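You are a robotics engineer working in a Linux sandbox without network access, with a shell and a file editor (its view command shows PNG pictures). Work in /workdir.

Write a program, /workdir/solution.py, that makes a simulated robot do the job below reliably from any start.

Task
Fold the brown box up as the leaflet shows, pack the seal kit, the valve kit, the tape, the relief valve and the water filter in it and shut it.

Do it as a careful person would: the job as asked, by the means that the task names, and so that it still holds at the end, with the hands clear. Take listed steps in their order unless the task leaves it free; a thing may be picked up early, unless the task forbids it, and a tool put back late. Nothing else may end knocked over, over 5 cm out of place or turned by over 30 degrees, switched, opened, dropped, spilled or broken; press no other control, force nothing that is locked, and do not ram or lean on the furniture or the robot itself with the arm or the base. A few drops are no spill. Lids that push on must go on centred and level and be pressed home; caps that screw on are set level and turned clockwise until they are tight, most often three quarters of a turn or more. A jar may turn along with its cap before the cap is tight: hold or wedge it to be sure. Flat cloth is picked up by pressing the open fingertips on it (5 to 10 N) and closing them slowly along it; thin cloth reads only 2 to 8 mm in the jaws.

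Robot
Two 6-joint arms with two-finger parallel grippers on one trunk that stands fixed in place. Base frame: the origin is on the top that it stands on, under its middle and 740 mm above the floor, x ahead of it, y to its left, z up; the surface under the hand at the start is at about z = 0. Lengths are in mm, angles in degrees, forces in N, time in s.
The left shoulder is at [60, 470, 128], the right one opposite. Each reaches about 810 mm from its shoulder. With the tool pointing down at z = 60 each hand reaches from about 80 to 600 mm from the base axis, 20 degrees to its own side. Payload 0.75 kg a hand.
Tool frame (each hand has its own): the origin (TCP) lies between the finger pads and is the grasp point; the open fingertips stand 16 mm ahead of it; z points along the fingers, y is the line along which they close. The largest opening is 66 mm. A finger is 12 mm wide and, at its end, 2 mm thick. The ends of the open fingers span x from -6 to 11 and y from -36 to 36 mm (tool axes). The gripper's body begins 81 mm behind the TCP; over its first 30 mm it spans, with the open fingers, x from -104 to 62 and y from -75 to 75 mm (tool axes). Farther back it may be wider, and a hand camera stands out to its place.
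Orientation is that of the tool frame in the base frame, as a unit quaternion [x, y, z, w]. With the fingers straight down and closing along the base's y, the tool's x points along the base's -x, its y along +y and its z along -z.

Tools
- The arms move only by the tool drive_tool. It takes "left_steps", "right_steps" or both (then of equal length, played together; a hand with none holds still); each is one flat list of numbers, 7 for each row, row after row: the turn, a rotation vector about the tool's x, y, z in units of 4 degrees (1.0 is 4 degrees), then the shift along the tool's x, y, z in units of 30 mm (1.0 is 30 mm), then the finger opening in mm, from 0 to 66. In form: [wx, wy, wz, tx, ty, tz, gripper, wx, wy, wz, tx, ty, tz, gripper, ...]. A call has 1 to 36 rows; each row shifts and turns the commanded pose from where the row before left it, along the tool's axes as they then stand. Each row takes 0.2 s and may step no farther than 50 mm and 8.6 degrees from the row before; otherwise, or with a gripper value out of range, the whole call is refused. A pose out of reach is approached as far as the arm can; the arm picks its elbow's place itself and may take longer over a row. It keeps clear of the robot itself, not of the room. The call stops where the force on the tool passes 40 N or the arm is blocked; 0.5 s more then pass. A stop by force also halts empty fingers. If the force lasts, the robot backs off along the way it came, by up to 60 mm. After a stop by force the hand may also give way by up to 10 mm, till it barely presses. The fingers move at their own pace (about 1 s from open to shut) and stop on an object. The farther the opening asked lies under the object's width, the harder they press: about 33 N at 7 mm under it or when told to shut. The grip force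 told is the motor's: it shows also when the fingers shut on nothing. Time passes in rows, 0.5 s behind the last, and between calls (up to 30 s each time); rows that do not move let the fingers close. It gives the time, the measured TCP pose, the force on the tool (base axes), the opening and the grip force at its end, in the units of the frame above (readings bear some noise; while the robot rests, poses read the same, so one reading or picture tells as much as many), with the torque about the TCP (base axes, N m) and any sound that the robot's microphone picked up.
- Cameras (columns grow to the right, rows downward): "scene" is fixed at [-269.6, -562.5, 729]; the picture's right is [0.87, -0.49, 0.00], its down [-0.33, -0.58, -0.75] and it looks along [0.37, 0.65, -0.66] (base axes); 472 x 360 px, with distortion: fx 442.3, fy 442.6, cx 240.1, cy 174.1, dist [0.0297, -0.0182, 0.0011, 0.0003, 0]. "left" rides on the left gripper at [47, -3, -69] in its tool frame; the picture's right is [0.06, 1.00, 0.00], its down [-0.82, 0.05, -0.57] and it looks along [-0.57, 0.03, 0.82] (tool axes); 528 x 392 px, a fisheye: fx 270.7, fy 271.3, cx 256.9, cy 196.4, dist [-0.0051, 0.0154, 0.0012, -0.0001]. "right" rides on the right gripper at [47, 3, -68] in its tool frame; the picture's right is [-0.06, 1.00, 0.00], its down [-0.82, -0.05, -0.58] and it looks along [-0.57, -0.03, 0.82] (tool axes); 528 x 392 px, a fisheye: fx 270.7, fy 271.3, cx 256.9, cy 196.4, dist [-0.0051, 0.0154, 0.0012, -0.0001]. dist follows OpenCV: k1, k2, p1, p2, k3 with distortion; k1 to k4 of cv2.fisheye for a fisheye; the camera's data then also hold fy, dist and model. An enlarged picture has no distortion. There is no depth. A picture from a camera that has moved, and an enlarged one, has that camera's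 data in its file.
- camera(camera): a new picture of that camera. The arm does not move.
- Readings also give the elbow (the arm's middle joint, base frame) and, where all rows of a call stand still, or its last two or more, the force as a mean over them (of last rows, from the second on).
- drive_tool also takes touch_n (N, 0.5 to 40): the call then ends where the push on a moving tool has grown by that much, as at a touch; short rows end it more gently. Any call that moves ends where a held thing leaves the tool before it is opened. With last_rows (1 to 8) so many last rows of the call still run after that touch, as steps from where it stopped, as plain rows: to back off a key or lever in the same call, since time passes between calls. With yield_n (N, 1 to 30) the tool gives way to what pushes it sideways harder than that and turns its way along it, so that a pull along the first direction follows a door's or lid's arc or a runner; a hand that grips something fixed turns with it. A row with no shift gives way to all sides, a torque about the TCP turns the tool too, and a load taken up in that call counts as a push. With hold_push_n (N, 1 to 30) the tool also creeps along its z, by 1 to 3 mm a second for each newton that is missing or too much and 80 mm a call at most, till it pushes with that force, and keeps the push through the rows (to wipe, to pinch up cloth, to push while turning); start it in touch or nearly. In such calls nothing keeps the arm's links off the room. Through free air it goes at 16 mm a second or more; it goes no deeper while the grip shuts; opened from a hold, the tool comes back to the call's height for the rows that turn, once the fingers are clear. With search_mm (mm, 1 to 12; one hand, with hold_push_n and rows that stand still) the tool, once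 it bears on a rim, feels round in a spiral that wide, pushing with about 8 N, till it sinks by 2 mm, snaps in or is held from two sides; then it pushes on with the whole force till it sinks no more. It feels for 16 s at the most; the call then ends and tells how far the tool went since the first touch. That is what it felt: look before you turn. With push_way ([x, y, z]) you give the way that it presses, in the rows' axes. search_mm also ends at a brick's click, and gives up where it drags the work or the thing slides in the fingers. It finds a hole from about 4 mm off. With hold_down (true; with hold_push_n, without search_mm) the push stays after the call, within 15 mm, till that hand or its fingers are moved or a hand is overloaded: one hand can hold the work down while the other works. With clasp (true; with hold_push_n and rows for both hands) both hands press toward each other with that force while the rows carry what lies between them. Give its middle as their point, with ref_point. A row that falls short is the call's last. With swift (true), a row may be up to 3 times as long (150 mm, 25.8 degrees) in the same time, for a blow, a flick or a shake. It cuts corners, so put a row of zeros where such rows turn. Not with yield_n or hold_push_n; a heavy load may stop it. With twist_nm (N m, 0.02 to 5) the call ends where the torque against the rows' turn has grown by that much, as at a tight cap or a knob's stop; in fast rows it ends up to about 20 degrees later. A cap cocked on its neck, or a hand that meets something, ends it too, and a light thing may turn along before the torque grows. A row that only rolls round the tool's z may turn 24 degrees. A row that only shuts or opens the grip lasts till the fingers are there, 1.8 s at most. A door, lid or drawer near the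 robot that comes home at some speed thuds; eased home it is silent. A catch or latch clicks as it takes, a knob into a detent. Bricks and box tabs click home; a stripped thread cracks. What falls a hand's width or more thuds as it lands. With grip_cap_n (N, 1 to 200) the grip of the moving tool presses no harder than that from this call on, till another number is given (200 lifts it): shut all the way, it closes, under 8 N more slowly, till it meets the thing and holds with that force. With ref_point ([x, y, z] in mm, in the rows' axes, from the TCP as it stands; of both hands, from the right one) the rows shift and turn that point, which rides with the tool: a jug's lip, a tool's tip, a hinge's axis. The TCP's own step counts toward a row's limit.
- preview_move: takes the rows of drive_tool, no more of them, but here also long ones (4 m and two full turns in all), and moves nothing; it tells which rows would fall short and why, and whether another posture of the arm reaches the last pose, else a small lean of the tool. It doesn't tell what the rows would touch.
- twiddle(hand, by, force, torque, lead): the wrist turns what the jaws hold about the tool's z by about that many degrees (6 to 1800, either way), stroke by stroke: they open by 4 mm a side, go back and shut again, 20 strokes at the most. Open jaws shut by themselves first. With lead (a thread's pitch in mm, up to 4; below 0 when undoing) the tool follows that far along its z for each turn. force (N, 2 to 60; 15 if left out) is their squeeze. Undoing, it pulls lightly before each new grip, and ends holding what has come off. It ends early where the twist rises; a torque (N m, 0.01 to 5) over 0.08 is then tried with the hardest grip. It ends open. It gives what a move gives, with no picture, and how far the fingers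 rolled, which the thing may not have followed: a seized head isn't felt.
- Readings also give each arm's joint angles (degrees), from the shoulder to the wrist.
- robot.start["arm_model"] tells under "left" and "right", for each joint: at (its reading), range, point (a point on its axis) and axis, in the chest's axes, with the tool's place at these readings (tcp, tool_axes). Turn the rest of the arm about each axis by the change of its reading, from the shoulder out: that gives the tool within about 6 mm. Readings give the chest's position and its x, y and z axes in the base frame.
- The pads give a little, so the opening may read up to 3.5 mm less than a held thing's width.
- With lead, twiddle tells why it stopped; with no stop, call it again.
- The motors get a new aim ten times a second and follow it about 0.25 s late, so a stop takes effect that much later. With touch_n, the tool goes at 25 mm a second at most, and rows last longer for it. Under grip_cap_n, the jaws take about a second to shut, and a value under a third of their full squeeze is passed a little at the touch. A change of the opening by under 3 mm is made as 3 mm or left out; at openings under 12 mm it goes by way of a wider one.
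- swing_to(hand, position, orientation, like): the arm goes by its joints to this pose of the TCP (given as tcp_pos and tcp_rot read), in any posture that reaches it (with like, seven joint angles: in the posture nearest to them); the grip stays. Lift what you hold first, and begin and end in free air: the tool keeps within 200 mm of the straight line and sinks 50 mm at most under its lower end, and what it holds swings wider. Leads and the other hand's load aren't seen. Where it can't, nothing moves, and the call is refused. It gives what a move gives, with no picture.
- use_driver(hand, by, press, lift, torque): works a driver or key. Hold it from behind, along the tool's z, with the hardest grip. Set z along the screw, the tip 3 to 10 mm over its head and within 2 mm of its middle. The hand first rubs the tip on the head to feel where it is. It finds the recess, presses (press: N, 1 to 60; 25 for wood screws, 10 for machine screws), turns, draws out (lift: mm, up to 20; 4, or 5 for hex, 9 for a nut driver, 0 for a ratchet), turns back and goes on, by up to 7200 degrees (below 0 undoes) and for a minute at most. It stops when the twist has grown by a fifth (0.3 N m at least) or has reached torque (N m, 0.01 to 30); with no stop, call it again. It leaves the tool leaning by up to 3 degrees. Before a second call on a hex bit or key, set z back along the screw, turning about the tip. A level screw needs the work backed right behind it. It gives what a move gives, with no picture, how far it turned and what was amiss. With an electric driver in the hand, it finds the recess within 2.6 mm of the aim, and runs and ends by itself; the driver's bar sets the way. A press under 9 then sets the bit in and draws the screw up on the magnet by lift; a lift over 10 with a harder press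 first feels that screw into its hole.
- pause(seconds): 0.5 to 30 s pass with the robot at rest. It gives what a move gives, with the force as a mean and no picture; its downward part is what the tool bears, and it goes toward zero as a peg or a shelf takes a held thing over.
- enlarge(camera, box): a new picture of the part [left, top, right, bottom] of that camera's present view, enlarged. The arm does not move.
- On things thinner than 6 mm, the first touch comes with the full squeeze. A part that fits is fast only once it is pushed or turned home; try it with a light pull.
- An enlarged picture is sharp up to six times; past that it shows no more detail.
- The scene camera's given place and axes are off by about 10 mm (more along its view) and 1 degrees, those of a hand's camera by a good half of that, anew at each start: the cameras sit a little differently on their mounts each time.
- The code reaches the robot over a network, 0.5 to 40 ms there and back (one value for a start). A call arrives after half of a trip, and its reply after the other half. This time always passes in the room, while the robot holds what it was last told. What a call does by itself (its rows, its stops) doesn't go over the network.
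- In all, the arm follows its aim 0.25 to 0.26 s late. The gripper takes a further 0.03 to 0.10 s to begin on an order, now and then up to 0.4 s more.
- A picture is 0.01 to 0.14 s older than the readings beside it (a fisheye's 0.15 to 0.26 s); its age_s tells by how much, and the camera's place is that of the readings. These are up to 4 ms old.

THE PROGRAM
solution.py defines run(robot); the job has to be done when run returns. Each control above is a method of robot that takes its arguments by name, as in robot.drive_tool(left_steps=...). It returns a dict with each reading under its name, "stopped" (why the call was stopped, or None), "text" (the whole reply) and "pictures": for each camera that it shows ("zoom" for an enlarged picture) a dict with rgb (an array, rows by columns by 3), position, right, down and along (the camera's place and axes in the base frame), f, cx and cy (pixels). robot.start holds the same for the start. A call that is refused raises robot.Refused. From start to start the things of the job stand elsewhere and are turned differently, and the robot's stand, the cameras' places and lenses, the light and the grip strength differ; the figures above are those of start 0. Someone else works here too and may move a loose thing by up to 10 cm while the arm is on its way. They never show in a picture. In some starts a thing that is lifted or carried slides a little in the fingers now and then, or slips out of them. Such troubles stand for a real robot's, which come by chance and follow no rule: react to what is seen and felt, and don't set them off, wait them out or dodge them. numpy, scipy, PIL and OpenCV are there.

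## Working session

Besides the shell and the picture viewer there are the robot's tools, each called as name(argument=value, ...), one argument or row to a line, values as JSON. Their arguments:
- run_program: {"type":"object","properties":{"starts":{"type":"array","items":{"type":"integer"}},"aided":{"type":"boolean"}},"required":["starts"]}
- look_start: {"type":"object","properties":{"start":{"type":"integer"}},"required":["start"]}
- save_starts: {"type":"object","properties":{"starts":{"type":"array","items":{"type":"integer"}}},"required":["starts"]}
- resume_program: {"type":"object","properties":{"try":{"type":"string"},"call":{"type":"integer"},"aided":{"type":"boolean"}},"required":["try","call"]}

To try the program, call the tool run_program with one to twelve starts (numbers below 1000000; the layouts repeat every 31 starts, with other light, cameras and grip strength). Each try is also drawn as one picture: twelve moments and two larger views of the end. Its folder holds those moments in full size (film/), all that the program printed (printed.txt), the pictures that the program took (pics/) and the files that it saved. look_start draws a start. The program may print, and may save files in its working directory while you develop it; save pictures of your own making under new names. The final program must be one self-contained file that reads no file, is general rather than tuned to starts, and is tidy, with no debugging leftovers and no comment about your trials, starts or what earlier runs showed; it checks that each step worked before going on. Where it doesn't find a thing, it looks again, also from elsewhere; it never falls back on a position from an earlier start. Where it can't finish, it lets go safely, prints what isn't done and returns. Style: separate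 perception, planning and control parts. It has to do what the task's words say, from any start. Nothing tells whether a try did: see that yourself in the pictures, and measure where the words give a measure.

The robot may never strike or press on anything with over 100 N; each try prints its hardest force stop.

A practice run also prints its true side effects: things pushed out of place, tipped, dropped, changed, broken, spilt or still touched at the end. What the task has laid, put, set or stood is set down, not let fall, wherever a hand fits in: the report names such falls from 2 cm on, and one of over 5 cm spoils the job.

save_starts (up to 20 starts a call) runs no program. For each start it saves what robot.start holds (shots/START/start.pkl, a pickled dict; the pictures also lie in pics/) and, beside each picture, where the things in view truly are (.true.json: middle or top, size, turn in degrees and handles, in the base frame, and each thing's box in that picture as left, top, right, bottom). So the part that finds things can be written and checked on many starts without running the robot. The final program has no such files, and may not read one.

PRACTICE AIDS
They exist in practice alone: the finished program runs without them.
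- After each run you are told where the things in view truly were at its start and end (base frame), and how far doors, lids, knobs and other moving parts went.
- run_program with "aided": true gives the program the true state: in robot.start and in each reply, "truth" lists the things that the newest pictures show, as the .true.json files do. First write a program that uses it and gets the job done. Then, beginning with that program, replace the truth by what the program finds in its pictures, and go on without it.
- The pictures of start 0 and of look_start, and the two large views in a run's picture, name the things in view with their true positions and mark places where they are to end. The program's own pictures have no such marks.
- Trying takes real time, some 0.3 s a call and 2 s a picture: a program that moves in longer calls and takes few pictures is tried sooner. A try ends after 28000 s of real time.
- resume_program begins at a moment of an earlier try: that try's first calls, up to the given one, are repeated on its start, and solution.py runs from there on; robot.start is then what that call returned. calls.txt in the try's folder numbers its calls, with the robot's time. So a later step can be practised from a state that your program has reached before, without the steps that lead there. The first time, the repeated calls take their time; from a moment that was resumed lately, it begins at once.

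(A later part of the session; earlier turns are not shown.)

```bash
cd /workdir && cat src/e_planning.py
```

```text
# ======================================================================================
# Planning
# ======================================================================================

AMPLE = 18.0        # more free space than this round an arm counts for nothing


@dataclass(frozen=True)
class Aim:
    """The tool's point `contact` is to be at `point`, pushing with `force`; gap None keeps the grip.

    `box` is how the box stands by then, where the hand changes that.
    """
    point: np.ndarray
    tool: np.ndarray
    gap: float = None
    force: np.ndarray = field(default_factory=ZERO.copy)
    contact: np.ndarray = field(default_factory=TIP.copy)
    speed: float = None
    box: Box = None

    @property
    def tcp(self):
        return self.point - self.tool @ self.contact

    def moved(self, shift, **changes):
        """The same aim shifted, and without force or speed of its own unless they are given."""
        return replace(self, **{"point": self.point + shift, "force": ZERO, "speed": None, **changes})

    def backed(self, by, **changes):
        """The same aim drawn back along the fingers."""
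        return self.moved(-by * self.tool[:, 2], **changes)


def posture(roll, lean=0.0, toward=0.0):
    """The downward tool, rolled about the vertical, its fingers then leant toward a bearing."""
    return turn(turn(Z, toward) @ -Y, lean) @ turn(Z, roll) @ DOWN


def segment_distance(points, start, end):
    share = np.clip((points - start) @ (end - start) / ((end - start) ** 2).sum(), 0, 1)
    return np.linalg.norm(points - start - share[..., None] * (end - start), axis=-1)


@dataclass
class Room:
    """What stands on the table, as far as it is known."""
    shoulders: list
    box: Box = None
    leaflet: Placed = None
    board: Placed = None

    def distance(self, points):
        """Distance from everything that must not be touched: camera mast, leaflet and spares."""
        return np.minimum.reduce([
            self.things_distance(points), segment_distance(points, vec(0, 0, 60), vec(-170, 0, 700)) - 36,
            np.maximum(np.hypot(points[..., 0], points[..., 1]) - 48, points[..., 2] - 55)])

    def things_distance(self, points):
        nearest = np.full(points.shape[:-1], 1e3)
        if self.leaflet:
            local = self.leaflet.local(points)
            face = (local - vec(0, -LEAFLET[1], 0)) @ unit(vec(0, -LEAFLET[2], 2 * LEAFLET[1]))
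            nearest = np.minimum(nearest, np.maximum(block_distance(local, LEAFLET * vec(-1, -1, 0), LEAFLET), face))
        for size in (BOARD, LOAD) if self.board else ():
            nearest = np.minimum(nearest, block_distance(self.board.local(points), size * vec(-1, -1, 0), size))
        return nearest

    def plinth_distance(self, points):
        """Distance from the arms' own turrets and base plates."""
        nearest = np.full(points.shape[:-1], 1e3)
        for shoulder in self.shoulders:
            local = points - shoulder * vec(1, 1, 0)
            nearest = np.minimum.reduce([
                nearest, segment_distance(local, ZERO, shoulder * Z) - 66, np.linalg.norm(points - shoulder, axis=-1) - 86,
                np.maximum(np.hypot(local[..., 0], local[..., 1]) - 108, local[..., 2] - 20),
                block_distance(local, vec(-200, -55, 0), vec(0, 55, 65))])
        return nearest


class Planner:
    """Finds postures and ways for one arm among the things on the table and the other arm."""

    def __init__(self, arm, room, other_balls=None):
        self.arm, self.room, self.other_balls = arm, room, other_balls

    def clearance(self, q, gap, box=None, spared=None):
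        """Free space round the arm for each row of joint angles.

        With `spared`, the fingers are at work: they may touch the table and all panels but those.
        """
        centres, radii = self.arm.balls(np.atleast_2d(q), gap)
        box, fingers = box or self.room.box, 2 * len(FINGER_BALLS)
        free = np.minimum(centres[..., 2], box.distance(centres))
        if spared is not None:
            free[:, :fingers] = box.distance(centres[:, :fingers], spared) + 8
        free = np.minimum(free, self.room.distance(centres))
        free[:, :-LINK_BALLS] = np.minimum(free, self.room.plinth_distance(centres))[:, :-LINK_BALLS]
        if self.other_balls:
            between = cdist(centres.reshape(-1, 3), self.other_balls[0]) - self.other_balls[1]
            free = np.minimum(free, between.min(1).reshape(free.shape) - 5)
        return (free - radii).min(1)

    def ease(self, q):
        """For each row of joint angles, a penalty for awkward joints, in mm of free space."""
        room = self.arm.kinematics.room(q)
        awkward = np.maximum(12 - room, 0) + np.maximum(30 - q[:, 4], 0) + np.maximum(50 - q[:, 2], 0)
        return np.where((room < 2) | (q[:, 4] < 12), -100.0, -0.2 * awkward - 0.01 * np.abs(q[:, 3]))

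    def assess(self, motions, boxes, spared=()):
        """For motions of equally many aims: their merits, and the balls that the arm sweeps."""
        count = len(motions[0])
        q = self.arm.joints_for([aim for motion in motions for aim in motion])
        merits = self.ease(q).reshape(-1, count).min(1)
        q = q.reshape(-1, count, 6)
        merits -= 100 * (np.abs(np.diff(q, axis=1)).max((1, 2), initial=0) > 120)
        merits -= 0.01 * np.abs(q[:, 0] - self.arm.q).sum(1)
        free, swept = np.full(len(motions), AMPLE), []
        for k, aim in enumerate(motions[0]):
            gap = self.arm.gap if aim.gap is None else aim.gap
            for box in [aim.box] if aim.box else boxes:
                free = np.minimum(free, self.clearance(q[:, k], gap, box, spared))
            swept.append(self.arm.balls(q[:, k], gap))
        return merits + free, np.concatenate([c for c, _ in swept], 1), np.concatenate([r for _, r in swept])

    def route(self, goal, gap):
        """Joint angles to pass through on a free way to the goal, or None."""
        start = self.arm.q
        if self.clearance(goal, gap)[0] < -3:
            return None
        needed = min(25.0, self.clearance([start, goal], gap).min() - 2)
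        random = np.random.default_rng(0)
        ways = [[start, goal]]
        lifts = (0, 40, 90, 160, 240)
        for before, after in itertools.product(lifts, lifts):
            ways.append([start, self.raised(start, before), self.raised(goal, after), goal])
        for _ in range(150):
            between = np.array([self.raised(start, random.uniform(0, 120)), self.raised((start + goal) / 2, 120),
                                self.raised(goal, random.uniform(0, 120))])
            between += random.normal(size=(3, 6)) * np.outer((0.2, 1, 0.2), (20, 25, 25, 15, 25, 30))
            ways.append([start, *between, goal])
        ways.sort(key=lambda way: np.linalg.norm(np.diff(way, axis=0) * vec(1, 1, 1, .3, .4, .2), axis=1).sum())
        best, most = None, -np.inf
        for way in ways:
            q = np.vstack([np.linspace(a, b, 2 + int(np.abs((b - a) * vec(1, 1, 1, .5, .5, .3)).max() / 2.5))
                           for a, b in zip(way, way[1:])])
            if self.arm.kinematics.room(q).min() < min(0, self.arm.kinematics.room(start)):
                continue
            if self.clearance(q[::5], gap).min() > most and self.clearance(q, gap).min() > most:
                best, most = way, self.clearance(q, gap).min()
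                if most >= needed:
                    break
        return best if most >= min(needed, 4) else None

    def raised(self, q, height):
        """The same wrist angles with the wrist so much higher."""
        tcp, tool = self.arm.kinematics.forward(q)
        higher = self.arm.kinematics.inverse(tcp + height * Z, tool, q)
        if self.arm.kinematics.room(higher) > 2 and higher[4] > 12:
            return higher
        return q - vec(0, height / 10, 0, 0, 0, 0)

    def lookouts(self, mount, targets, distances, count=400):
        """Free postures from which the hand's camera sees one of the targets."""
        random = np.random.default_rng(1)
        place, axes = mount
        gaze = axes @ unit(vec(0, -0.3, 1))     # above the fingers, which fill the picture's foot
        aims = []
        for _ in range(count):
            target = targets[random.integers(len(targets))]
            away = target - self.arm.kinematics.shoulder
            bearing = atan2(away[1], away[0])
            tool = posture(bearing + random.uniform(-110, 110), random.uniform(0, 50),
                           bearing + random.uniform(-130, 130))
            aims.append(Aim(target, tool, contact=place + random.uniform(*distances) * gaze))
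        q = self.arm.joints_for(aims)
        steep = np.array([(aim.tool @ gaze)[2] < -0.6 for aim in aims])
        q = q[steep & (self.arm.kinematics.room(q) > 10) & (q[:, 4] > 22) & (np.abs(q[:, 3]) < 70)]
        for share in np.linspace(1, 0.2, 6):
            q = q[self.clearance(self.arm.q + share * (q - self.arm.q), OPEN) > 35 * share] if len(q) else q
        return q


def spread_out(postures, count):
    """So many of the postures as unlike each other as can be, in the order of their roll."""
    scaled = postures * vec(2, 2, 2, 1.5, 1.5, 0.5)
    chosen = [np.linalg.norm(scaled - scaled.mean(0), axis=1).argmin()]
    while len(chosen) < min(count, len(postures)):
        chosen.append(cdist(scaled, scaled[chosen]).min(1).argmax())
    return sorted(postures[chosen], key=lambda q: q[5])


def best_pair(first, second):
    """Merit and indices of the best motions of two arms that keep clear of each other."""
    (merits, centres, radii), (other_merits, other_centres, other_radii) = first, second
    others = np.argsort(-other_merits)[:300]
    best = -np.inf, 0, 0
    for index in np.argsort(-merits)[:12]:
        apart = (cdist(other_centres[others].reshape(-1, 3), centres[index]) - radii).min(1)
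        apart = np.minimum((apart.reshape(len(others), -1) - other_radii).min(1) - 5, AMPLE)
        parts = np.array([np.full(len(others), merits[index]), other_merits[others], apart])
        total = parts.min(0) + 0.3 * (parts.mean(0) - parts.min(0))
        best = max(best, (total.max(), index, others[total.argmax()]))
    note("pair", round(best[0], 1), round(merits[best[1]], 1), round(other_merits[best[2]], 1))
    return best


def facing(fingers, closing):
    """The tool whose fingers point one way and close along another."""
    return np.column_stack([np.cross(closing, fingers), closing, fingers])


def across(box, panel, lean, side):
    """The tool that closes across a panel's crease, its fingers leaning toward the box's middle."""
    outward = box.axes @ vec(*PANELS[panel].outward, 0)
    return facing(-Z * cos(lean) - outward * sin(lean), side * (outward * cos(lean) - Z * sin(lean)))


def pressing_aims(box, panel, spots, shoulder):
    """Ways to press a panel down with both open fingertips at one of the spots."""
    aims = []
    for spot, lean, aside, roll in itertools.product(spots, (10, 22, 34, 46), range(-75, 76, 25), (0, 180)):
        point = box.point(panel, spot) + 4.75 * sin(lean) * Z
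        toward = atan2(*(point - shoulder)[1::-1]) + aside
        aims.append(Aim(point, posture(toward + roll, lean, toward), OPEN))
    return aims


def lever(crease, spot):
    return (spot - PANELS[crease].spot(0, 0)) @ vec(*PANELS[crease].outward, 0)


def lifting_aims(box, crease, panel, along, side, angle, squeeze, lean=12):
    """One open finger is set on the table at a panel's edge, pressed against it and taken up with it."""
    edge = PANELS[panel].spot(PANELS[panel].width(along), along)
    start, outward = box.point(panel, edge), box.axes @ vec(*PANELS[panel].outward, 0)
    contact = TIP + side * OPEN / 2 * Y + start[2] / cos(lean + 6) * vec(0, 0.1 * side, -1)
    down = Aim(start, across(box, panel, lean, side), OPEN, -10 * Z - squeeze[0] * outward, contact, 10)
    aims = [down.moved((6 + start[2] * sin(lean + 6)) * outward, force=-10 * Z, speed=15), down]
    for bend in np.linspace(0, angle - box.angles[crease], 9)[1:]:
        bent = box.folded({crease: box.angles[crease] + bend})
        out, inner = bent.directions(panel)
        force = (min(1, bend / 20) * 0.8 * PANELS[crease].moment / lever(crease, edge) * inner
                 - np.interp(bend, (5, angle - box.angles[crease]), squeeze) * out)
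        aims.append(replace(down, point=bent.point(panel, edge), force=force, speed=15 + 2 * start[2]))
    return aims


def pushing_aim(box, panel, along, side, lean, gap, force, overlap=14):
    """The back of a finger behind a panel's free edge."""
    out, inner = box.directions(panel)
    edge, tool = box.point(panel, PANELS[panel].spot(PANELS[panel].width(along), along)), across(box, panel, lean, side)
    back = -tool[:, 2] * cos(22) - side * tool[:, 1] * sin(22)
    up = back if back @ inner > 0 else out
    overlap = min(overlap, (edge[2] - 1) / max(up[2], 0.01))
    return Aim(edge - overlap * up, tool, gap, force, TIP - (gap / 2 + 1.3) * side * Y, box=box)


def folding_aims(box, panel, along, side, angle):
    """Shut fingers take a panel from where it stands round to the angle."""
    start, push, aims = box.angles[panel], PANELS[panel].moment / (PANELS[panel].width(along) - 10), []
    for now in np.linspace(start, angle, 10):
        bent = box.folded({panel: now})
        out, inner = bent.directions(panel)
        force = push * ((min(1, (now - start) / 25) + max(0, now - 135) / 16) * inner - max(0, 1.6 - now / 50) * out)
        aims.append(pushing_aim(bent, panel, along, side, min(22, 11 + now / 6), 0.0, force))
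    return aims


def rolling_aims(box, side):
    """One finger pushes the front wall up and takes the inner wall over and down; the other closes in behind."""
    aims = []
    for share in np.linspace(0, 1, 6):
        bent = box.folded({"front": box.angles["front"] * (1 - share) + 86 * share})
        aims.append(pushing_aim(bent, "inner", 0, side, 14, min(OPEN, 20 + 80 * share), 2 * share * bent.directions("inner")[1]))
    for bend in range(15, 156, 10):
        rim = min(max(bend / 2, bend - 13), 96)
        bent = box.folded({"front": 88, "rim": rim, "inner": bend - rim})
        gap = min(OPEN, box.local(bent.point("inner", PANELS["inner"].spot(42, 0)))[1] + 92 + (155 - bend) / 3)
        force = (np.interp(bend, (15, 75, 115, 155), (3, 6, 9, 7)) * bent.directions("inner")[1]
                 + np.interp(bend, (75, 115, 155), (-3, 0, -4)) * Z)
        aims.append(pushing_aim(bent, "inner", 0, side, 14 - bend / 13, gap, force, min(14, 20 - bend / 13)))
    return aims


def latching_aim(box, side, lean):
    """The fingers squeeze the double wall. As they lean further, they lift its tabs across the base."""
    return Aim(box.at(0, -75, 14), across(box, "front", lean, side), 0.0)


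def pinching_aims(box, panel, spots, inward, leans=(0, -15, 15, -30, 30)):
    """Ways to take a panel between the fingertips at one of the spots, coming in along `inward`."""
    rotation = box.frames[panel][0]
    return [Aim(box.point(panel, spot + CARD / 2 * Z), rotation @ facing(turn(Z, lean) @ inward, side * Z), 26.0)
            for spot, lean, side in itertools.product(spots, leans, (1, -1))]


def carried(aim, box, there, panel="base"):
    """The aim of a hand that holds a panel, once the box has got there."""
    (rotation, shift), (new_rotation, new_shift) = box.frames[panel], there.frames[panel]
    change = new_rotation @ rotation.T
    return Aim(change @ (aim.point - shift) + new_shift, change @ aim.tool, contact=aim.contact, box=there)


def passing(box, angles, count):
    """So many stages of the box on its way to these angles, from how it stands on."""
    return [box.folded({name: box.angles[name] + share * (angle - box.angles[name]) for name, angle in angles.items()})
            for share in np.linspace(0, 1, count)]


def creasing_aims(box, wing, side):
    """The fingers come down beside a raised wing, sweep it inward astride the lid and squeeze it nearly flat."""
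    out = PANELS[wing].outward[0]
    tool = box.frames["lid"][0] @ facing(turn(Z, -8 * out) @ -Y, side * Z)
    aims = [Aim(box.point("lid", vec(out * x, 255, z)), tool, gap, -push * out * box.axes @ X, speed=speed)
            for x, z, gap, push, speed in ((150, 7, 44, 0, 60), (125, 7, 44, 0, 60), (92, 8, 44, 4, 20),
                                           (91, 7, 22, 3, 20), (90, 4, 8, 2, 20))]
    return [aims[0].backed(32)] + aims


def raising_aims(boxes, panel, along, side, lean, squeeze, overlap):
    """Shut fingers behind the free edge of the lid or of its flap follow it through the boxes."""
    aims = []
    for box in boxes:
        out, inner = box.directions(panel)
        slope = atan2(out[2], out @ box.axes @ Y)
        force = 1.5 * inner - np.interp(slope, (30, 70), (squeeze, 0)) * out
        aims.append(pushing_aim(box, panel, along, side, np.interp(slope, (20, 120), (lean, 20)), 0.0, force, overlap))
    return aims


def lowering_aims(boxes, side, lean):
    """Shut fingers push the lid over from behind. They slide toward its crease, which keeps the box down."""
    aims = []
    for box in boxes:
        slope = box.angles["back"] + box.angles["lid"]
        overlap = np.interp(slope, (90, 155), (22, 75))
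        force = np.interp(slope, (55, 100), (0, 250)) / (153 - overlap) * box.directions("lid")[1]
        aims.append(pushing_aim(box, "lid", 0, side, np.interp(slope, (50, 100), (lean, 24)), 0.0, force, overlap))
    return aims


def tucking_aims(boxes, tool):
    """The tip of the shut fingers on the flap's outer face."""
    return [Aim(np.maximum(box.point("flap", vec(0, 316, -2)), (-np.inf, -np.inf, 64)), tool, 50.0, box=box,
                force=(box.angles["flap"] - boxes[0].angles["flap"]) / 9 * box.directions("flap")[1]) for box in boxes]


def taking_aim(place, z, side, gap, shoulder):
    """The hand across a thing's length, its fingertips just off the surface at height z.

    Close to its own shoulder the hand leans away from it.
    """
    away = (place.at(0, 0, 0) - shoulder) * vec(1, 1, 0)
    lean = np.clip((184 - np.linalg.norm(away)) / 1.6, 0, 14)
    tool = turn(np.cross(Z, unit(away)), lean) @ facing(-Z, side * place.axes @ Y)
    return Aim(place.at(0, 0, z + max(4.0, 1 + abs(tool[2, 1]) * gap / 2)), tool, gap)


def sliding_room(room, box, places, rising):
    """Free space round the box for each row of x, y and yaw.

    Flat card slides under the robot's feet: only the `rising` panels have to be clear of those.
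    """
    points = box.local(EDGES.place(box)[0][::4])
    high = np.isin(np.array(list(PANELS))[EDGES.panel[::4]], rising)
    points = np.einsum("nij,pj->npi", turn(Z, places[:, 2]), points) + (places * vec(1, 1, 0))[:, None]
    return np.minimum.reduce([room.things_distance(points).min(1) + 4, room.distance(points[:, high]).min(1),
                              room.plinth_distance(points[:, high]).min(1), np.full(len(places), 14)])


def berth(room, wish, rising):
    """A place near the wished one where the box is clear of things."""
    place = vec(wish.x, wish.y, wish.yaw)
    best = place
    for step, count in ((vec(5, 5, 2), 7), (vec(1.5, 1.5, 0.5), 3)):
        places = best + step * np.array(list(itertools.product(range(-count, count + 1), repeat=3)))
        free = sliding_room(room, wish, places, rising)
        best = places[(free - 0.15 * np.linalg.norm((places - place) * vec(1, 1, 3), axis=1)).argmax()]
    note("berth", best, round(sliding_room(room, wish, best[None], rising)[0]))
    return replace(wish, x=best[0], y=best[1], yaw=best[2])


def sliding_way(room, goal, rising):
    """The places to slide the box through on the freest way to the goal."""
    start, end = (vec(box.x, box.y, box.yaw) for box in (room.box, goal))
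    middles = start + (end - start) * np.array(list(itertools.product((0.5, 0, 1, 1.5), (0.5, 0.1, 0.9), (0.5, 0, 1, 1.5))))
    free = [sliding_room(room, goal, np.r_[np.linspace(start, middle, 8), np.linspace(middle, end, 8)], rising).min()
            for middle in middles]
    middle = middles[np.argmax(np.round(free))]
    note("way", middle, round(max(free)))
    return [replace(goal, x=middle[0], y=middle[1], yaw=middle[2]), goal]
```

```bash
cd /workdir && cat src/h_job.py
```

```text
# ======================================================================================
# The job
# ======================================================================================

class Job:
    """The steps of the leaflet, the packing and the shutting."""

    def __init__(self, cell):
        self.cell = cell
        self.mirror = np.sign(cell.back.kinematics.shoulder[1])
        self.far, self.near = ("right", "left") if self.mirror > 0 else ("left", "right")
        self.set = 0.58         # share of a held fold that stays

    @property
    def box(self):
        return self.cell.box

    def expect(self, angles):
        self.cell.room.box = self.box.folded(angles)

    def station(self, x, y, yaw):
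        """The box at a place that is given as for a lid that points to the robot's left."""
        yaw = self.box.yaw + wrap(90 - self.mirror * (90 - yaw) - self.box.yaw)
        return replace(self.box, x=x, y=self.mirror * y, yaw=yaw)

    def take_stand(self, styles, motion, panel, spots, boxes, spared, folders=None):
        """Brings one hand over the start of a motion and the other over a spot to hold the box by.

        Gives the hand that is to move, the style of motion that suits it and the other hand's hold.
        """
        cell, motions, plans = self.cell, [motion(style) for style in styles], []
        for folder in folders or (cell.back, cell.front):
            holder = cell.other(folder)
            holds = pressing_aims(boxes[0], panel, spots, holder.kinematics.shoulder)
            merit, chosen, hold = best_pair(cell.assess(folder, motions, boxes[:1]),
                                            cell.assess(holder, [[aim] for aim in holds], boxes, spared))
            plans.append((merit, chosen, folder, holder, holds[hold]))
            if merit > 12:
                break
        merit, chosen, folder, holder, hold = max(plans, key=lambda plan: plan[0])
        if merit < 1:
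            raise Trouble("the hands have no room to work together")
        cell.travel({folder: motions[chosen][0], holder: hold.moved(20 * Z)})
        folder.trim()
        holder.trim()
        return folder, styles[chosen], hold

    def hold(self, holder, aim, press):
        holder.follow([aim.moved(3 * Z), aim.moved(ZERO, speed=20), aim.moved(ZERO, force=-press * Z)])

    def work(self, folder, aims, speed=60.0):
        """Moves the folding hand while the holding hand leans against its push."""
        holder = self.cell.other(folder)
        steps = folder.steps_along(aims, speed)
        against = [(holder.q, replace(holder.aim, force=holder.aim.force * Z - aim.force * vec(0.55, 0.55, 0)))
                   for _, aim in steps]
        return play({folder: steps, holder: against})

    def withdraw(self, heights):
        """Lifts hands straight up to the given heights."""
        play({arm: arm.steps_along([arm.aim.moved(ZERO), arm.aim.moved(max(0, z - arm.aim.point[2]) * Z)], 100)
              for arm, z in heights.items()})

    def lift_edge(self, folder, aims):
        """Runs `lifting_aims` at the height at which the finger feels the table, and lets go."""
        folder.follow([aims[0].moved(5 * Z), aims[0]])
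        level = np.clip(folder.miss()[2], -2, 3) * Z
        show(folder, "down")
        self.work(folder, [replace(aims[1], point=aims[1].point + level)])
        show(folder, "push")
        self.work(folder, [replace(aim, point=aim.point + level) for aim in aims[2:]])
        show(folder, "lift")
        self.work(folder, [aim.moved(12 * unit(aims[0].point - aims[1].point)) for aim in aims[:3:-1]], 90)

    def overfold(self, folder, aims, seconds=8.0):
        """Runs a fold, holds it until it has set and backs off along the same way."""
        self.work(folder, aims)
        show(folder, "over")
        for _ in range(3):
            self.cell.wait(seconds / 3 - 0.7)
            folder.trim()
            self.work(folder, aims[-1:])
        show(folder, "held")

    def fold_side(self, name):
        """Leaflet step 2."""
        cell, panel = self.cell, PANELS[name]

        def lifting(style):
            return lifting_aims(self.box, name, name, *style, 48, (20, 17))

        def motion(style):
            return ([lifting(style)[0].moved(25 * Z)] + lifting(style)[::4]
                    + folding_aims(self.box.folded({name: 24}), name, *style, 156)[::3])

        spots = [panel.spot(-inside, along, CARD) for inside in (105, 120, 135, 150) for along in (-15, 0, 15)]
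        folder, style, hold = self.take_stand(list(itertools.product((0, -15, 15), (1, -1))), motion, "base", spots,
                                              [self.box, self.box.folded({name: 156})], [])
        holder = cell.other(folder)
        self.hold(holder, hold, 28)
        cell.measure()
        for _ in range(6):
            if self.box.angles[name] < 15:
                self.lift_edge(folder, lifting(style))
                self.expect({name: 19})
            else:
                aims = folding_aims(self.box, name, *style, 156)
                outward = self.box.axes @ vec(*panel.outward, 0)
                folder.follow([aims[0].moved(12 * outward + 12 * Z)], rest=3)
                self.overfold(folder, [aims[0].moved(7 * outward)] + aims)
                self.expect({name: self.set * 156, **{ear: -34 for ear in PANELS if PANELS[ear].parent == name}})
                self.work(folder, [aim.moved(4 * outward) for aim in folding_aims(self.box, name, *style, 156)[::-3]]
                          + [folding_aims(self.box, name, *style, 156)[0].moved(12 * outward + 30 * Z)], 90)
            cell.measure([name])
            if self.box.angles[name] > 62:
                self.withdraw({holder: 25, folder: 75})
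                return
        raise Trouble(f"the {name} does not stand")

    def fold_ear(self, name, angle):
        """Leaflet step 3."""
        cell, box, wall = self.cell, self.box.folded({name: 0}), PANELS[name].parent
        up = vec(*PANELS[wall].outward, 0)

        def astride(grip):
            return grip.moved(-24 * box.directions(name)[1] - 8 * box.directions(name)[0], gap=OPEN)

        def turning(grip, angles):
            return [carried(grip, box, box.folded({name: angle, wall: 92}), name) for angle in angles]

        def motion(grip):
            return [astride(grip).backed(40)] + turning(grip, np.linspace(0, angle, 6))

        spots = [vec(x, y, CARD) for x in (-45, 0, 45) for y in (-165, -110, -50, 0, 50, 110)]
        grips = pinching_aims(box, name, [PANELS[name].spot(44, 0) + 7 * up], -up)
        folder, grip, hold = self.take_stand(grips, motion, "base", spots, [box, box.folded({name: angle})], STANDING)
        holder = cell.other(folder)
        self.hold(holder, hold, 10)
        folder.follow([astride(grip), replace(grip, gap=40.0)])
        folder.grip(0, grip_cap_n=10)
        show(folder, "grip")
        self.work(folder, turning(grip, np.linspace(0, angle, 22)))
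        cell.wait(6)
        show(folder, "held")
        folder.follow(turning(grip, np.linspace(angle, self.set * angle, 10)))
        folder.grip(grip.gap, grip_cap_n=200)
        self.expect({name: self.set * angle})
        play({folder: folder.steps_along([folder.aim.backed(45)], 100),
              holder: holder.steps_along([hold, hold.moved(20 * Z)])})
        cell.measure([name], [wall])

    def lift_front(self):
        """Leaflet step 4."""
        cell = self.cell
        if sliding_room(cell.room, self.box, vec(self.box.x, self.box.y, self.box.yaw)[None], FRONT)[0] < 6:
            self.slide_to(170, 190, 0, FRONT)

        def lifting(box, side):
            if box.point("inner", PANELS["inner"].spot(50, 0))[2] < 7:
                return lifting_aims(box.folded({"front": 0}), "front", "inner", 0, side, 42, (14, 9))
            return lifting_aims(box, "front", "inner", 0, side, 84, (5, 0), lean=26)

        def motion(side):
            aims = lifting(self.box, side)
            return [aims[0].moved(25 * Z)] + aims[::4] + lifting(self.box.folded({"front": 9}), side)[::4]

        spots = [vec(x, y, CARD) for x in (-55, -30, 0, 30, 55) for y in (20, 35, 45)]
        folder, side, hold = self.take_stand((1, -1), motion, "base", spots, [self.box], STANDING, [cell.front])
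        self.hold(cell.back, hold, 26)
        cell.measure()
        for _ in range(7):
            self.lift_edge(folder, lifting(self.box, side))
            self.expect({"front": 40 if self.box.angles["front"] > 3 else 9})
            cell.measure(["front"])
            if self.box.angles["front"] > 30:
                self.withdraw({cell.back: 70, folder: 75})
                return
        raise Trouble("the front wall does not rise")

    def roll_front(self):
        """Leaflet steps 5 and 6."""
        cell, outward = self.cell, self.box.axes @ -Y

        def motion(side):
            return [rolling_aims(self.box, side)[0].moved(16 * outward + 5 * Z)] + rolling_aims(self.box, side)[::3]

        spots = [vec(x, y, CARD) for x in (-55, -30, 0, 30, 55) for y in (20, 35, 45)]
        folder, side, hold = self.take_stand((1, -1), motion, "base", spots, [self.box], STANDING, [cell.front])
        self.hold(cell.back, hold, 22)
        cell.measure([], ["front"])
        aims = rolling_aims(self.box, side)
        folder.follow([aims[0].moved(7 * outward)])
        self.work(folder, aims[:6])
        self.work(folder, aims[6:], 30)
        show(folder, "rolled")
        self.expect({"front": 90, "rim": 82, "inner": 98})
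        clicks = 0
        for lean in (0, 9) * 5:
            clicks += folder.follow([latching_aim(self.box, side, lean)], 8, rest=2).count("click")
            show(folder, lean)
            if clicks >= 2:
                folder.grip(30)
                self.withdraw({cell.back: 70, folder: 70})
                return
        raise Trouble("the tabs have not clicked home")

    def take_front(self):
        """The front hand pinches the double wall."""
        cell, arm = self.cell, self.cell.front

        def grip(side):
            return Aim(self.box.at(0, -78, 28), across(self.box, "front", 2, side), 30.0)

        aim = grip(cell.choose(arm, (1, -1), lambda side: [grip(side).backed(40), grip(side)]))
        cell.travel({arm: aim.backed(40)})
        arm.trim()
        arm.follow([aim])
        if not 5 < arm.grip(0) < 13:
            raise Trouble("the front wall is not between the fingers")
        return aim

    def raise_back(self):
        """Leaflet step 7. The front hand draws the lid clear, rocks it off the table and keeps hold of the box."""
        cell, holder, folder = self.cell, self.cell.front, self.cell.back
        cell.travel({folder: cell.resting(folder)})
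        cell.measure()
        box, grip = self.box, self.take_front()
        stages = [box.tipped(-rock, "front").folded({"back": min(bend, 90), "lid": max(bend - 90, 0)})
                  for rock, bend in zip((15, 15, 14, 12, 9, 6, 3, 0, 0, 0), np.linspace(0, 110, 10))]

        def raising(style):
            return raising_aims(stages, "flap", *style, 7, 25)

        holder.follow([carried(grip, box, box.tipped(-20, "front"))], 15)
        cell.room.box = stages[0]
        show(holder, "rocked")
        aims = raising(cell.choose(folder, list(itertools.product((0, -50, 50), (1, -1), (10, 0))), raising))
        outward = box.axes @ Y
        cell.travel({folder: aims[0].moved(22 * outward)})
        folder.trim()
        self.work(folder, aims[:1], 30)
        show(folder, "behind")
        together({folder: aims, holder: [
            replace(carried(grip, box, there.tipped(there.tip / 3, "front")), force=-aim.force * vec(1, 1, 0))
            for there, aim in zip(stages, aims)]}, 70)
        cell.wait(5)
        show(folder, "up")
        self.expect({"back": 53, "lid": 3})
        cell.room.box = box.folded(self.box.angles)
        back = [box.folded({"back": bend}) for bend in (90, 75, 60, 47)]
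        self.work(folder, [aim.moved(ZERO, tool=folder.aim.tool) for aim in
                           (carried(folder.aim, stages[-1], there, "flap") for there in back)], 90)
        folder.shift(15 * outward + 60 * Z)
        holder.grip(30)
        self.withdraw({holder: 70})
        cell.measure(["back"], ["lid"], 8)

    def press_base(self):
        """The front hand holds the box down near its back wall, leaning out of the other hand's way."""
        cell, arm = self.cell, self.cell.front
        holds = [aim for aim in pressing_aims(self.box, "base", [vec(0, 60, CARD)], arm.kinematics.shoulder)
                 if aim.tool[:, 2] @ self.box.axes @ Y > 0.33]
        hold = holds[cell.assess(arm, [[aim] for aim in holds], spared=HINGES)[0].argmax()]
        cell.travel({arm: hold.backed(40)})
        arm.trim()
        self.hold(arm, hold, 31)
        cell.measure([], ["back", "lid"])

    def turn_panel(self, folder, name, grip, stages, seconds, resting):
        """Pinches a panel, takes it through the stages, holds it there and lets it go where it rests."""
        box = self.box
        folder.follow([grip])
        if not 0.5 < folder.grip(0) < 6:
            raise Trouble(f"the {name} is not between the fingers")
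        show(folder, "grip")
        self.work(folder, [carried(grip, box, there, name) for there in stages])
        self.cell.wait(seconds)
        show(folder, "held")
        folder.follow([carried(grip, box, there, name) for there in passing(stages[-1], resting, 8)])
        folder.grip(30)
        self.expect(resting)
        folder.follow([folder.aim.backed(32)])
        show(folder, "off")

    def fold_wing(self, name):
        """Leaflet step 8, first half."""
        cell, folder, box = self.cell, self.cell.back, self.box
        stages = passing(box, {name: 116}, 19)
        grips = [replace(grip, gap=50.0) for grip in
                 pinching_aims(box, name, [vec(PANELS[name].outward[0] * 134, 257, 0)], -Y, (0,))]
        index = cell.choose(folder, (0, 1), lambda index: [grips[index].backed(40)] + [
            carried(grips[index], box, there, name) for there in stages[::3]] + creasing_aims(box, name, 1 - 2 * index))
        cell.travel({folder: grips[index].backed(40)})
        folder.trim()
        self.turn_panel(folder, name, grips[index], stages, 4, {name: 65})
        aims = creasing_aims(box, name, 1 - 2 * index)
        self.work(folder, aims[:4])
        show(folder, "swept")
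        self.work(folder, aims[4:])
        cell.wait(6)
        show(folder, f"flat {folder.read('finger_gap')} {folder.read('finger_force')}")
        folder.grip(22)
        self.work(folder, [aim.moved(ZERO) for aim in aims[3::-1]])
        self.expect({name: 93})
        cell.measure([name], ["back", "lid"])

    def fold_flap(self):
        """Leaflet step 8, second half. The lid is laid back meanwhile, which spares the wrist."""
        cell, folder, box = self.cell, self.cell.back, self.box

        def plan(style):
            along, side, back = style
            grip = pinching_aims(box, "flap", [vec(along, 316, 0)], -Y, (0,))[side]
            return replace(grip, gap=50.0), passing(box, {"flap": 112, "back": back}, 16)

        def motion(style):
            grip, stages = plan(style)
            return [grip.backed(40)] + [carried(grip, box, there, "flap") for there in stages[::3]]

        grip, stages = plan(cell.choose(folder, list(itertools.product((0, -40, 40), (0, 1), (40, 30, 20))), motion))
        cell.travel({folder: grip.backed(40)})
        folder.trim()
        self.turn_panel(folder, "flap", grip, stages, 6, {"flap": 62, "back": box.angles["back"]})
        cell.measure(["back", "flap"], ["lid"])
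        cell.front.follow([cell.front.aim.moved(ZERO), cell.front.aim.backed(40)])
        cell.travel({folder: cell.resting(folder)})

    def pack(self, name):
        cell, arm, spare = self.cell, self.cell.front, SPARES[name]
        width, berth = spare.size[1], spare.berth
        goal = Placed(*self.box.at(berth.x, berth.y, 0)[:2], self.box.yaw + berth.yaw)

        def motion(style):
            take = taking_aim(place, BOARD[2], style[0], min(OPEN, width + 20), arm.kinematics.shoulder)
            put = taking_aim(goal, CARD, style[1], width + 8, arm.kinematics.shoulder)
            return [take.backed(75), put.backed(70), put]

        place = cell.find_spare(name)
        style = cell.choose(arm, list(itertools.product((1, -1), (1, -1))), motion, HINGES)
        cell.travel({arm: replace(motion(style)[0], gap=OPEN)})
        arm.trim()
        cell.wait()
        cell.look(arm)
        place = cell.find_spare(name)
        above, over, put = motion(style)
        take = above.backed(-75)
        arm.follow([take.backed(25), replace(take, speed=40)], 100)
        gap = arm.grip(0, grip_cap_n=20)
        show(arm, "took", "x")
        if abs(gap - width) > 8:
            raise Trouble(f"the {name} is not between the fingers")
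        arm.load = spare
        arm.shift(50 * Z, 100, gap=None)
        cell.travel({arm: replace(over, gap=None)})
        arm.trim()
        arm.follow([replace(put.backed(12), gap=None)])
        show(arm, "low", "x")
        arm.trim()
        arm.follow([replace(put, gap=None)], 20)
        arm.load = None
        show(arm, "put", "x")
        arm.grip(put.gap, grip_cap_n=200)
        arm.follow([over], 100)
        cell.look(arm)
        note(name, self.box.local(vec(*T[name]["centre"])), T[name]["yaw"])

    def shut(self):
        """Leaflet step 9."""
        cell, presser, tucker = self.cell, self.cell.back, self.cell.front
        cell.travel({tucker: cell.resting(tucker)})
        cell.measure([], ["back", "lid"])
        box, outward = self.box, self.box.axes @ Y
        lowering = passing(box, {"back": 90}, 5) + passing(box.folded({"back": 90}), {"lid": 64}, 9)[1:]
        tucking = passing(lowering[-1], {"flap": 112}, 7)
        tucking += passing(tucking[-1], {"lid": 80, "flap": 104}, 5)[1:]
        tools = [box.axes @ facing(turn(X, lean) @ -Z, side * X) for lean in (45, 38) for side in (1, -1)]

        def stop(tool):
            return Aim(box.at(0, -89, 38), tool, 50.0)

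        tool = tools[cell.choose(tucker, range(len(tools)), lambda index: [replace(stop(tools[index]), box=lowering[-1])]
                                 + tucking_aims(tucking, tools[index])[::3])]
        style = cell.choose(presser, list(itertools.product((1, -1), (10, 0))), lambda s: lowering_aims(lowering, *s))
        aims = lowering_aims(lowering, *style)
        cell.travel({presser: aims[0].moved(22 * outward), tucker: stop(tool).backed(20)})
        presser.trim()
        tucker.trim()
        tucker.follow([stop(tool)], 40)
        for part in (aims[:5], aims[5:9], aims[9:12], aims[12:]):
            presser.follow(part, 40)
            show(presser, "part")
            presser.trim()
        cell.room.box = lowering[-1]
        aims = tucking_aims(tucking, tool)
        tucker.follow([stop(tool).backed(40), aims[0].backed(35)])
        tucker.trim()
        cell.measure([], ["lid", "flap"])
        show(presser, "low")
        aims = tucking_aims([replace(self.box, angles=there.angles) for there in tucking], tool)
        tucker.follow(aims[:7], 25)
        peek(cell, tucker, "tucked", (0, 0, 60), 350)
        together({tucker: aims[7:], presser: lowering_aims(tucking[7:], *style)}, 20)
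        peek(cell, tucker, "in", (0, 0, 60), 350)
        tucker.shift(-30 * outward + 15 * Z)
        peek(cell, tucker, "left", (0, 0, 60), 350)
        home = lowering_aims([box.folded({"back": 90, "lid": 90})], *style)[0]
        presser.follow([home, replace(home, force=-15 * Z)], 20)
        self.expect({"lid": 90, "flap": 90})
        peek(cell, presser, "home", (0, 0, 60), 350)
        cell.wait(8)
        show(presser, "held")
        presser.follow([home.moved(ZERO), home.moved(80 * Z)], 30)
        peek(cell, presser, "off", (0, 0, 60), 350)
        cell.wait(20)
        peek(cell, presser, "later", (0, 0, 60), 350)

    def slide(self, wall, *places):
        """Takes the box by a standing wall and slides it through the places."""
        cell, arm, box = self.cell, self.cell.back, self.box
        grips = pinching_aims(box, wall, [PANELS[wall].spot(31, along) for along in (0, -30, 30)],
                              -vec(*PANELS[wall].outward, 0))
        motions = [[grip.backed(45), grip] + [carried(grip, box, there.folded({wall: 94}), wall) for there in places]
                   for grip in grips]
        merits = cell.assess(arm, motions)[0]
        above, grip, *way = motions[merits.argmax()]
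        note("slide", round(merits.max(), 1))
        cell.travel({arm: above, cell.front: cell.resting(cell.front)})
        arm.trim()
        arm.follow([grip])
        arm.grip(0)
        show(arm, "grip")
        arm.follow([aim.moved(Z, gap=None) for aim in (grip, *way)], 70)
        show(arm, "slid")
        arm.grip(grip.gap)
        cell.room.box = places[-1]
        arm.shift(-45 * arm.aim.tool[:, 2], 100)
        cell.measure([], [wall], 8)

    def slide_to(self, x, y, yaw, rising):
        goal = berth(self.cell.room, self.station(x, y, yaw), STANDING + rising)
        self.slide(f"{self.far} side", *sliding_way(self.cell.room, goal, [
            name for name in HINGES if self.box.point(name, PANELS[name].spot(30, 0))[2] > 4]))

    def steps(self):
        """What is to be done, in order."""
        near, far = self.near, self.far
        ears = [f"{near} front ear", f"{near} back ear", f"{far} back ear", f"{far} front ear"]
        return [(f"fold the {far} side up", partial(self.fold_side, f"{far} side")),
                ("slide the blank clear of the mast", partial(self.slide_to, 168, 210, 0, [])),
                (f"fold the {near} side up", partial(self.fold_side, f"{near} side")),
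                *[(f"fold the {ear} in", partial(self.fold_ear, ear, 154)) for ear in ears],
                ("fold the front wall up", self.lift_front),
                ("slide the lid clear of the arm", partial(self.slide_to, 175, 30, 5, HINGES)),
                ("roll the front wall over and lock it", self.roll_front),
                ("fold the back wall up", self.raise_back),
                ("hold the box down", self.press_base),
                *[(f"fold the {side} wing in", partial(self.fold_wing, f"{side} wing")) for side in (near, far)],
                ("fold the flap in", self.fold_flap),
                *[(f"pack the {name}", partial(self.pack, name)) for name in SPARES],
                ("shut the lid", self.shut)]
```

```bash
cd /workdir && cat src/f_control.py
```

```text
# ======================================================================================
# Control
# ======================================================================================

class Link:
    """The calls to the robot, and its latest readings."""

    def __init__(self, robot):
        self.robot = robot
        self.readings = robot.start
        self.arms = []

    def call(self, name, **arguments):
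        try:
            reply = getattr(self.robot, name)(**arguments)
        except self.robot.Refused as refusal:
            raise Trouble(f"{name} was refused: {refusal}") from refusal
        if "left_tcp_pos" in reply:
            self.readings = reply
        return reply


class Arm:
    """Moves one hand to true poses, allowing for the errors, sag and friction of its soft joints."""

    WEIGHTS = vec(22.7, 14.2, 9.4, -1.7)                # N, to go with Kinematics.weight_levers
    SAG = vec(0, 0.14, 0.11, 0.3, 0.3, 0)               # degrees for each N m of weight
    GIVE = vec(0.7, 0.125, 0.135, 0.4, 0.8, 3.0)        # degrees for each N m of push
    LAG = vec(0.28, 0.38, 0.55, 0.18, 0.15, 0.35)       # degrees that friction holds a joint back
    LOADED_LAG = vec(0, 0.035, 0, 0, 0, 0)              # the same for each N m of weight

    def __init__(self, link, hand):
        self.link, self.hand = link, hand
        link.arms.append(self)
        start = link.readings
        self.kinematics = Kinematics(start["arm_model"][hand], vec(*start["chest position"]))
        self.errors = ArmErrors()
        tcp, tool = self.read_pose()
        camera = View(hand, start["pictures"][hand])
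        self.mount = (camera.position - tcp) @ tool, tool.T @ camera.axes
        self.gap, self.load = OPEN, None
        self.restart()

    def restart(self, tool=None):
        """Takes the arm as it stands. A stop leaves the robot commanding about that place, and the same `tool`."""
        self.q = self.joints()
        self.aim = self.pose()
        self.lead, self.bias = np.zeros(6), np.zeros(6)
        tcp, standing = self.command(self.q, ZERO, TIP)
        self.commanded = tcp, standing if tool is None else tool
        self.in_step = False

    def read(self, name):
        return self.link.readings[f"{self.hand}_{name}"]

    def read_pose(self):
        return vec(*self.read("tcp_pos")), Rotation.from_quat(self.read("tcp_rot")).as_matrix()

    def read_joints(self):
        rounded = np.array(self.read("joint angles"))[Kinematics.REAL_JOINTS] * self.kinematics.signs
        return self.kinematics.inverse(*self.read_pose(), rounded)

    def joints(self):
        return self.read_joints() + self.errors.joints

    def aim_of(self, q, contact=TIP):
        tcp, tool = self.kinematics.forward(q)
        return Aim(tcp + self.errors.base + tool @ contact, tool, contact=contact)

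    def pose(self, contact=TIP):
        """Where the hand truly is."""
        return self.aim_of(self.joints(), contact)

    def miss(self):
        """From the last aim to where its point truly is."""
        return self.pose(self.aim.contact).point - self.aim.point

    def joints_for(self, aims, near=None):
        return self.kinematics.inverse(np.array([aim.tcp for aim in aims]) - self.errors.base,
                                       np.array([aim.tool for aim in aims]), near)

    def balls(self, q=None, gap=None):
        centres, radii = arm_balls(self.kinematics, self.joints() if q is None else q,
                                   self.read("finger_gap") if gap is None else gap, self.load)
        return centres + self.errors.base, radii

    def command(self, q, force, contact):
        """The pose to ask for so that the joints come to rest at q and push with the force."""
        weight = self.kinematics.weight_levers(q) @ self.WEIGHTS
        return self.kinematics.forward(
            q - self.errors.joints - self.bias - self.SAG * weight
            + self.lead * (self.LAG + self.LOADED_LAG * np.abs(weight))
            + self.GIVE * self.kinematics.torques(q, contact, force))

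    def advance(self, q, aim):
        """Takes one small step as commanded; gives its shift and turn in the tool's former axes."""
        self.lead = np.clip(self.lead + (q - self.q) / 0.08, -1, 1)
        self.q, self.aim = q, aim
        self.gap = self.gap if aim.gap is None else aim.gap
        (tcp, tool), self.commanded = self.commanded, self.command(q, aim.force, aim.contact)
        return (self.commanded[0] - tcp) @ tool, to_rotvec(tool.T @ self.commanded[1])

    def step_counts(self, aims, speed):
        """How many rows it takes from aim to aim at so many mm a second."""
        counts = []
        for last, aim in zip([self.aim] + aims, aims):
            pace = aim.speed or speed
            counts.append(1 + int(max(np.linalg.norm(aim.point - last.tcp - last.tool @ aim.contact) / (0.2 * pace),
                                      np.linalg.norm(to_rotvec(last.tool.T @ aim.tool)) / min(7.0, 0.3 * pace),
                                      np.linalg.norm(aim.force - last.force) / 6)))
        return counts

    def steps_along(self, aims, speed=60.0, counts=None):
        """Steps that run straight from aim to aim."""
        steps = []
        for last, aim, count in zip([self.aim] + aims, aims, counts or self.step_counts(aims, speed)):
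            start, twist = last.tcp + last.tool @ aim.contact, to_rotvec(last.tool.T @ aim.tool)
            for share in np.arange(1, count + 1) / count:
                steps.append(replace(aim, point=start + share * (aim.point - start),
                                     tool=last.tool @ from_rotvec(share * twist),
                                     force=last.force + share * (aim.force - last.force)))
        joints = self.joints_for(steps, self.q)
        if self.kinematics.room(joints).min() < min(0, self.kinematics.room(self.q)) - 1:
            raise Trouble(f"the {self.hand} arm does not reach")
        return list(zip(joints, steps))

    def steps_through(self, way, gap=None):
        """Steps that run through a list of joint angles, easing in and out."""
        way = np.array(way)
        change = np.abs(np.diff(way, axis=0))
        length = np.r_[0, np.cumsum(np.linalg.norm(change / vec(4.5, 5, 7, 8, 9, 8), axis=1) + 1e-6)]
        pace = np.ones(int(length[-1]) + 3)
        pace[[0, -2, -1]] = 0.5, 0.6, 0.25
        along = np.cumsum(pace) / pace.sum() * length[-1]
        joints = np.array([np.interp(along, length, way[:, k]) for k in range(6)]).T
        return [(q, replace(self.aim_of(q), gap=gap)) for q in joints]

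    def follow(self, aims, speed=60.0, rest=0, **options):
        return play({self: self.steps_along(aims, speed)}, rest, **options)

    def shift(self, by, speed=60.0, rest=0, **changes):
        return self.follow([self.aim.moved(by, **changes)], speed, rest)

    def grip(self, gap, **options):
        """Moves the fingers only; gives the opening that they come to."""
        play({self: [(self.q, replace(self.aim, gap=gap))]}, **options)
        return self.read("finger_gap")

    def trim(self):
        """In free air: takes what the joints are still off by into all further commands."""
        off = self.joints() - self.q
        self.bias = np.clip(self.bias + 0.8 * off, -1.5, 1.5)
        self.q = self.joints()

    def swing(self, q):
        """Goes there by the robot's own joint move, after which its command is known exactly."""
        self.lead, self.bias = np.sign(q - self.joints()), np.zeros(6)
        tcp, tool = self.command(q, ZERO, TIP)
        like = np.insert(q * self.kinematics.signs, 2, 0)
        reply = self.link.call("swing_to", hand=self.hand, position=tcp.tolist(), like=like.tolist(),
                               orientation=Rotation.from_matrix(tool).as_quat().tolist())
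        self.q, self.aim, self.commanded, self.in_step = q, self.aim_of(q), (tcp, tool), True
        if reply["stopped"]:
            self.restart()
            raise Trouble(reply["stopped"])


def play(steps, rest=0, **options):
    """Runs steps for one arm or for both together, then so many still rows; gives the replies' text.

    Card that comes free of the fingers stops both arms. Unless that was a load, the steps go on.
    """
    link, count = next(iter(steps)).link, max(map(len, steps.values())) + rest
    steps = {arm: own + own[-1:] * (count - len(own)) for arm, own in steps.items()}
    rows, step_of_row, tools = {arm: [] for arm in steps}, [], []
    for index in range(count):
        moves = {arm: arm.advance(*own[index]) for arm, own in steps.items()}
        parts = 1 + int(max(max(np.linalg.norm(shift) / 48, np.linalg.norm(twist) / 8.4)
                            for shift, twist in moves.values()))
        step_of_row += [index] * parts
        tools.append({arm: arm.commanded[1] for arm in link.arms})
        for arm, (shift, twist) in moves.items():
            rows[arm] += [[*(twist / parts / 4), *(shift / parts / 30 @ from_rotvec(twist * k / parts)), arm.gap]
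                          for k in range(parts)]
    text = ""
    for first in range(0, len(step_of_row), 36):
        batch = {f"{arm.hand}_steps": np.ravel(own[first:first + 36]).tolist() for arm, own in rows.items()}
        reply = link.call("drive_tool", **batch, **options)
        text, stopped = text + reply["text"], reply["stopped"]
        if not stopped and "out of reach" not in reply["text"]:
            continue
        idle = {arm: [(arm.q, arm.aim)] for arm in link.arms}
        row = re.search(r"stopped in row (\d+)", reply["text"])
        index = step_of_row[:first + (int(row.group(1)) if row else 36)][-1]
        for arm in link.arms:
            arm.restart(tools[index][arm])
        if "left the tool" not in (stopped or ""):
            raise Trouble(stopped or "a move fell short")
        if any(arm.load for arm in steps):
            raise Trouble("a thing has slipped from the fingers")
        return text + play({**idle, **{arm: own[index:] for arm, own in steps.items()}})
    return text


def together(ways, speed=60.0):
    """Takes both hands through equally many aims, so that they reach each pair at the same time."""
    counts = np.max([arm.step_counts(aims, speed) for arm, aims in ways.items()], 0).tolist()
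    return play({arm: arm.steps_along(aims, counts=counts) for arm, aims in ways.items()})
```

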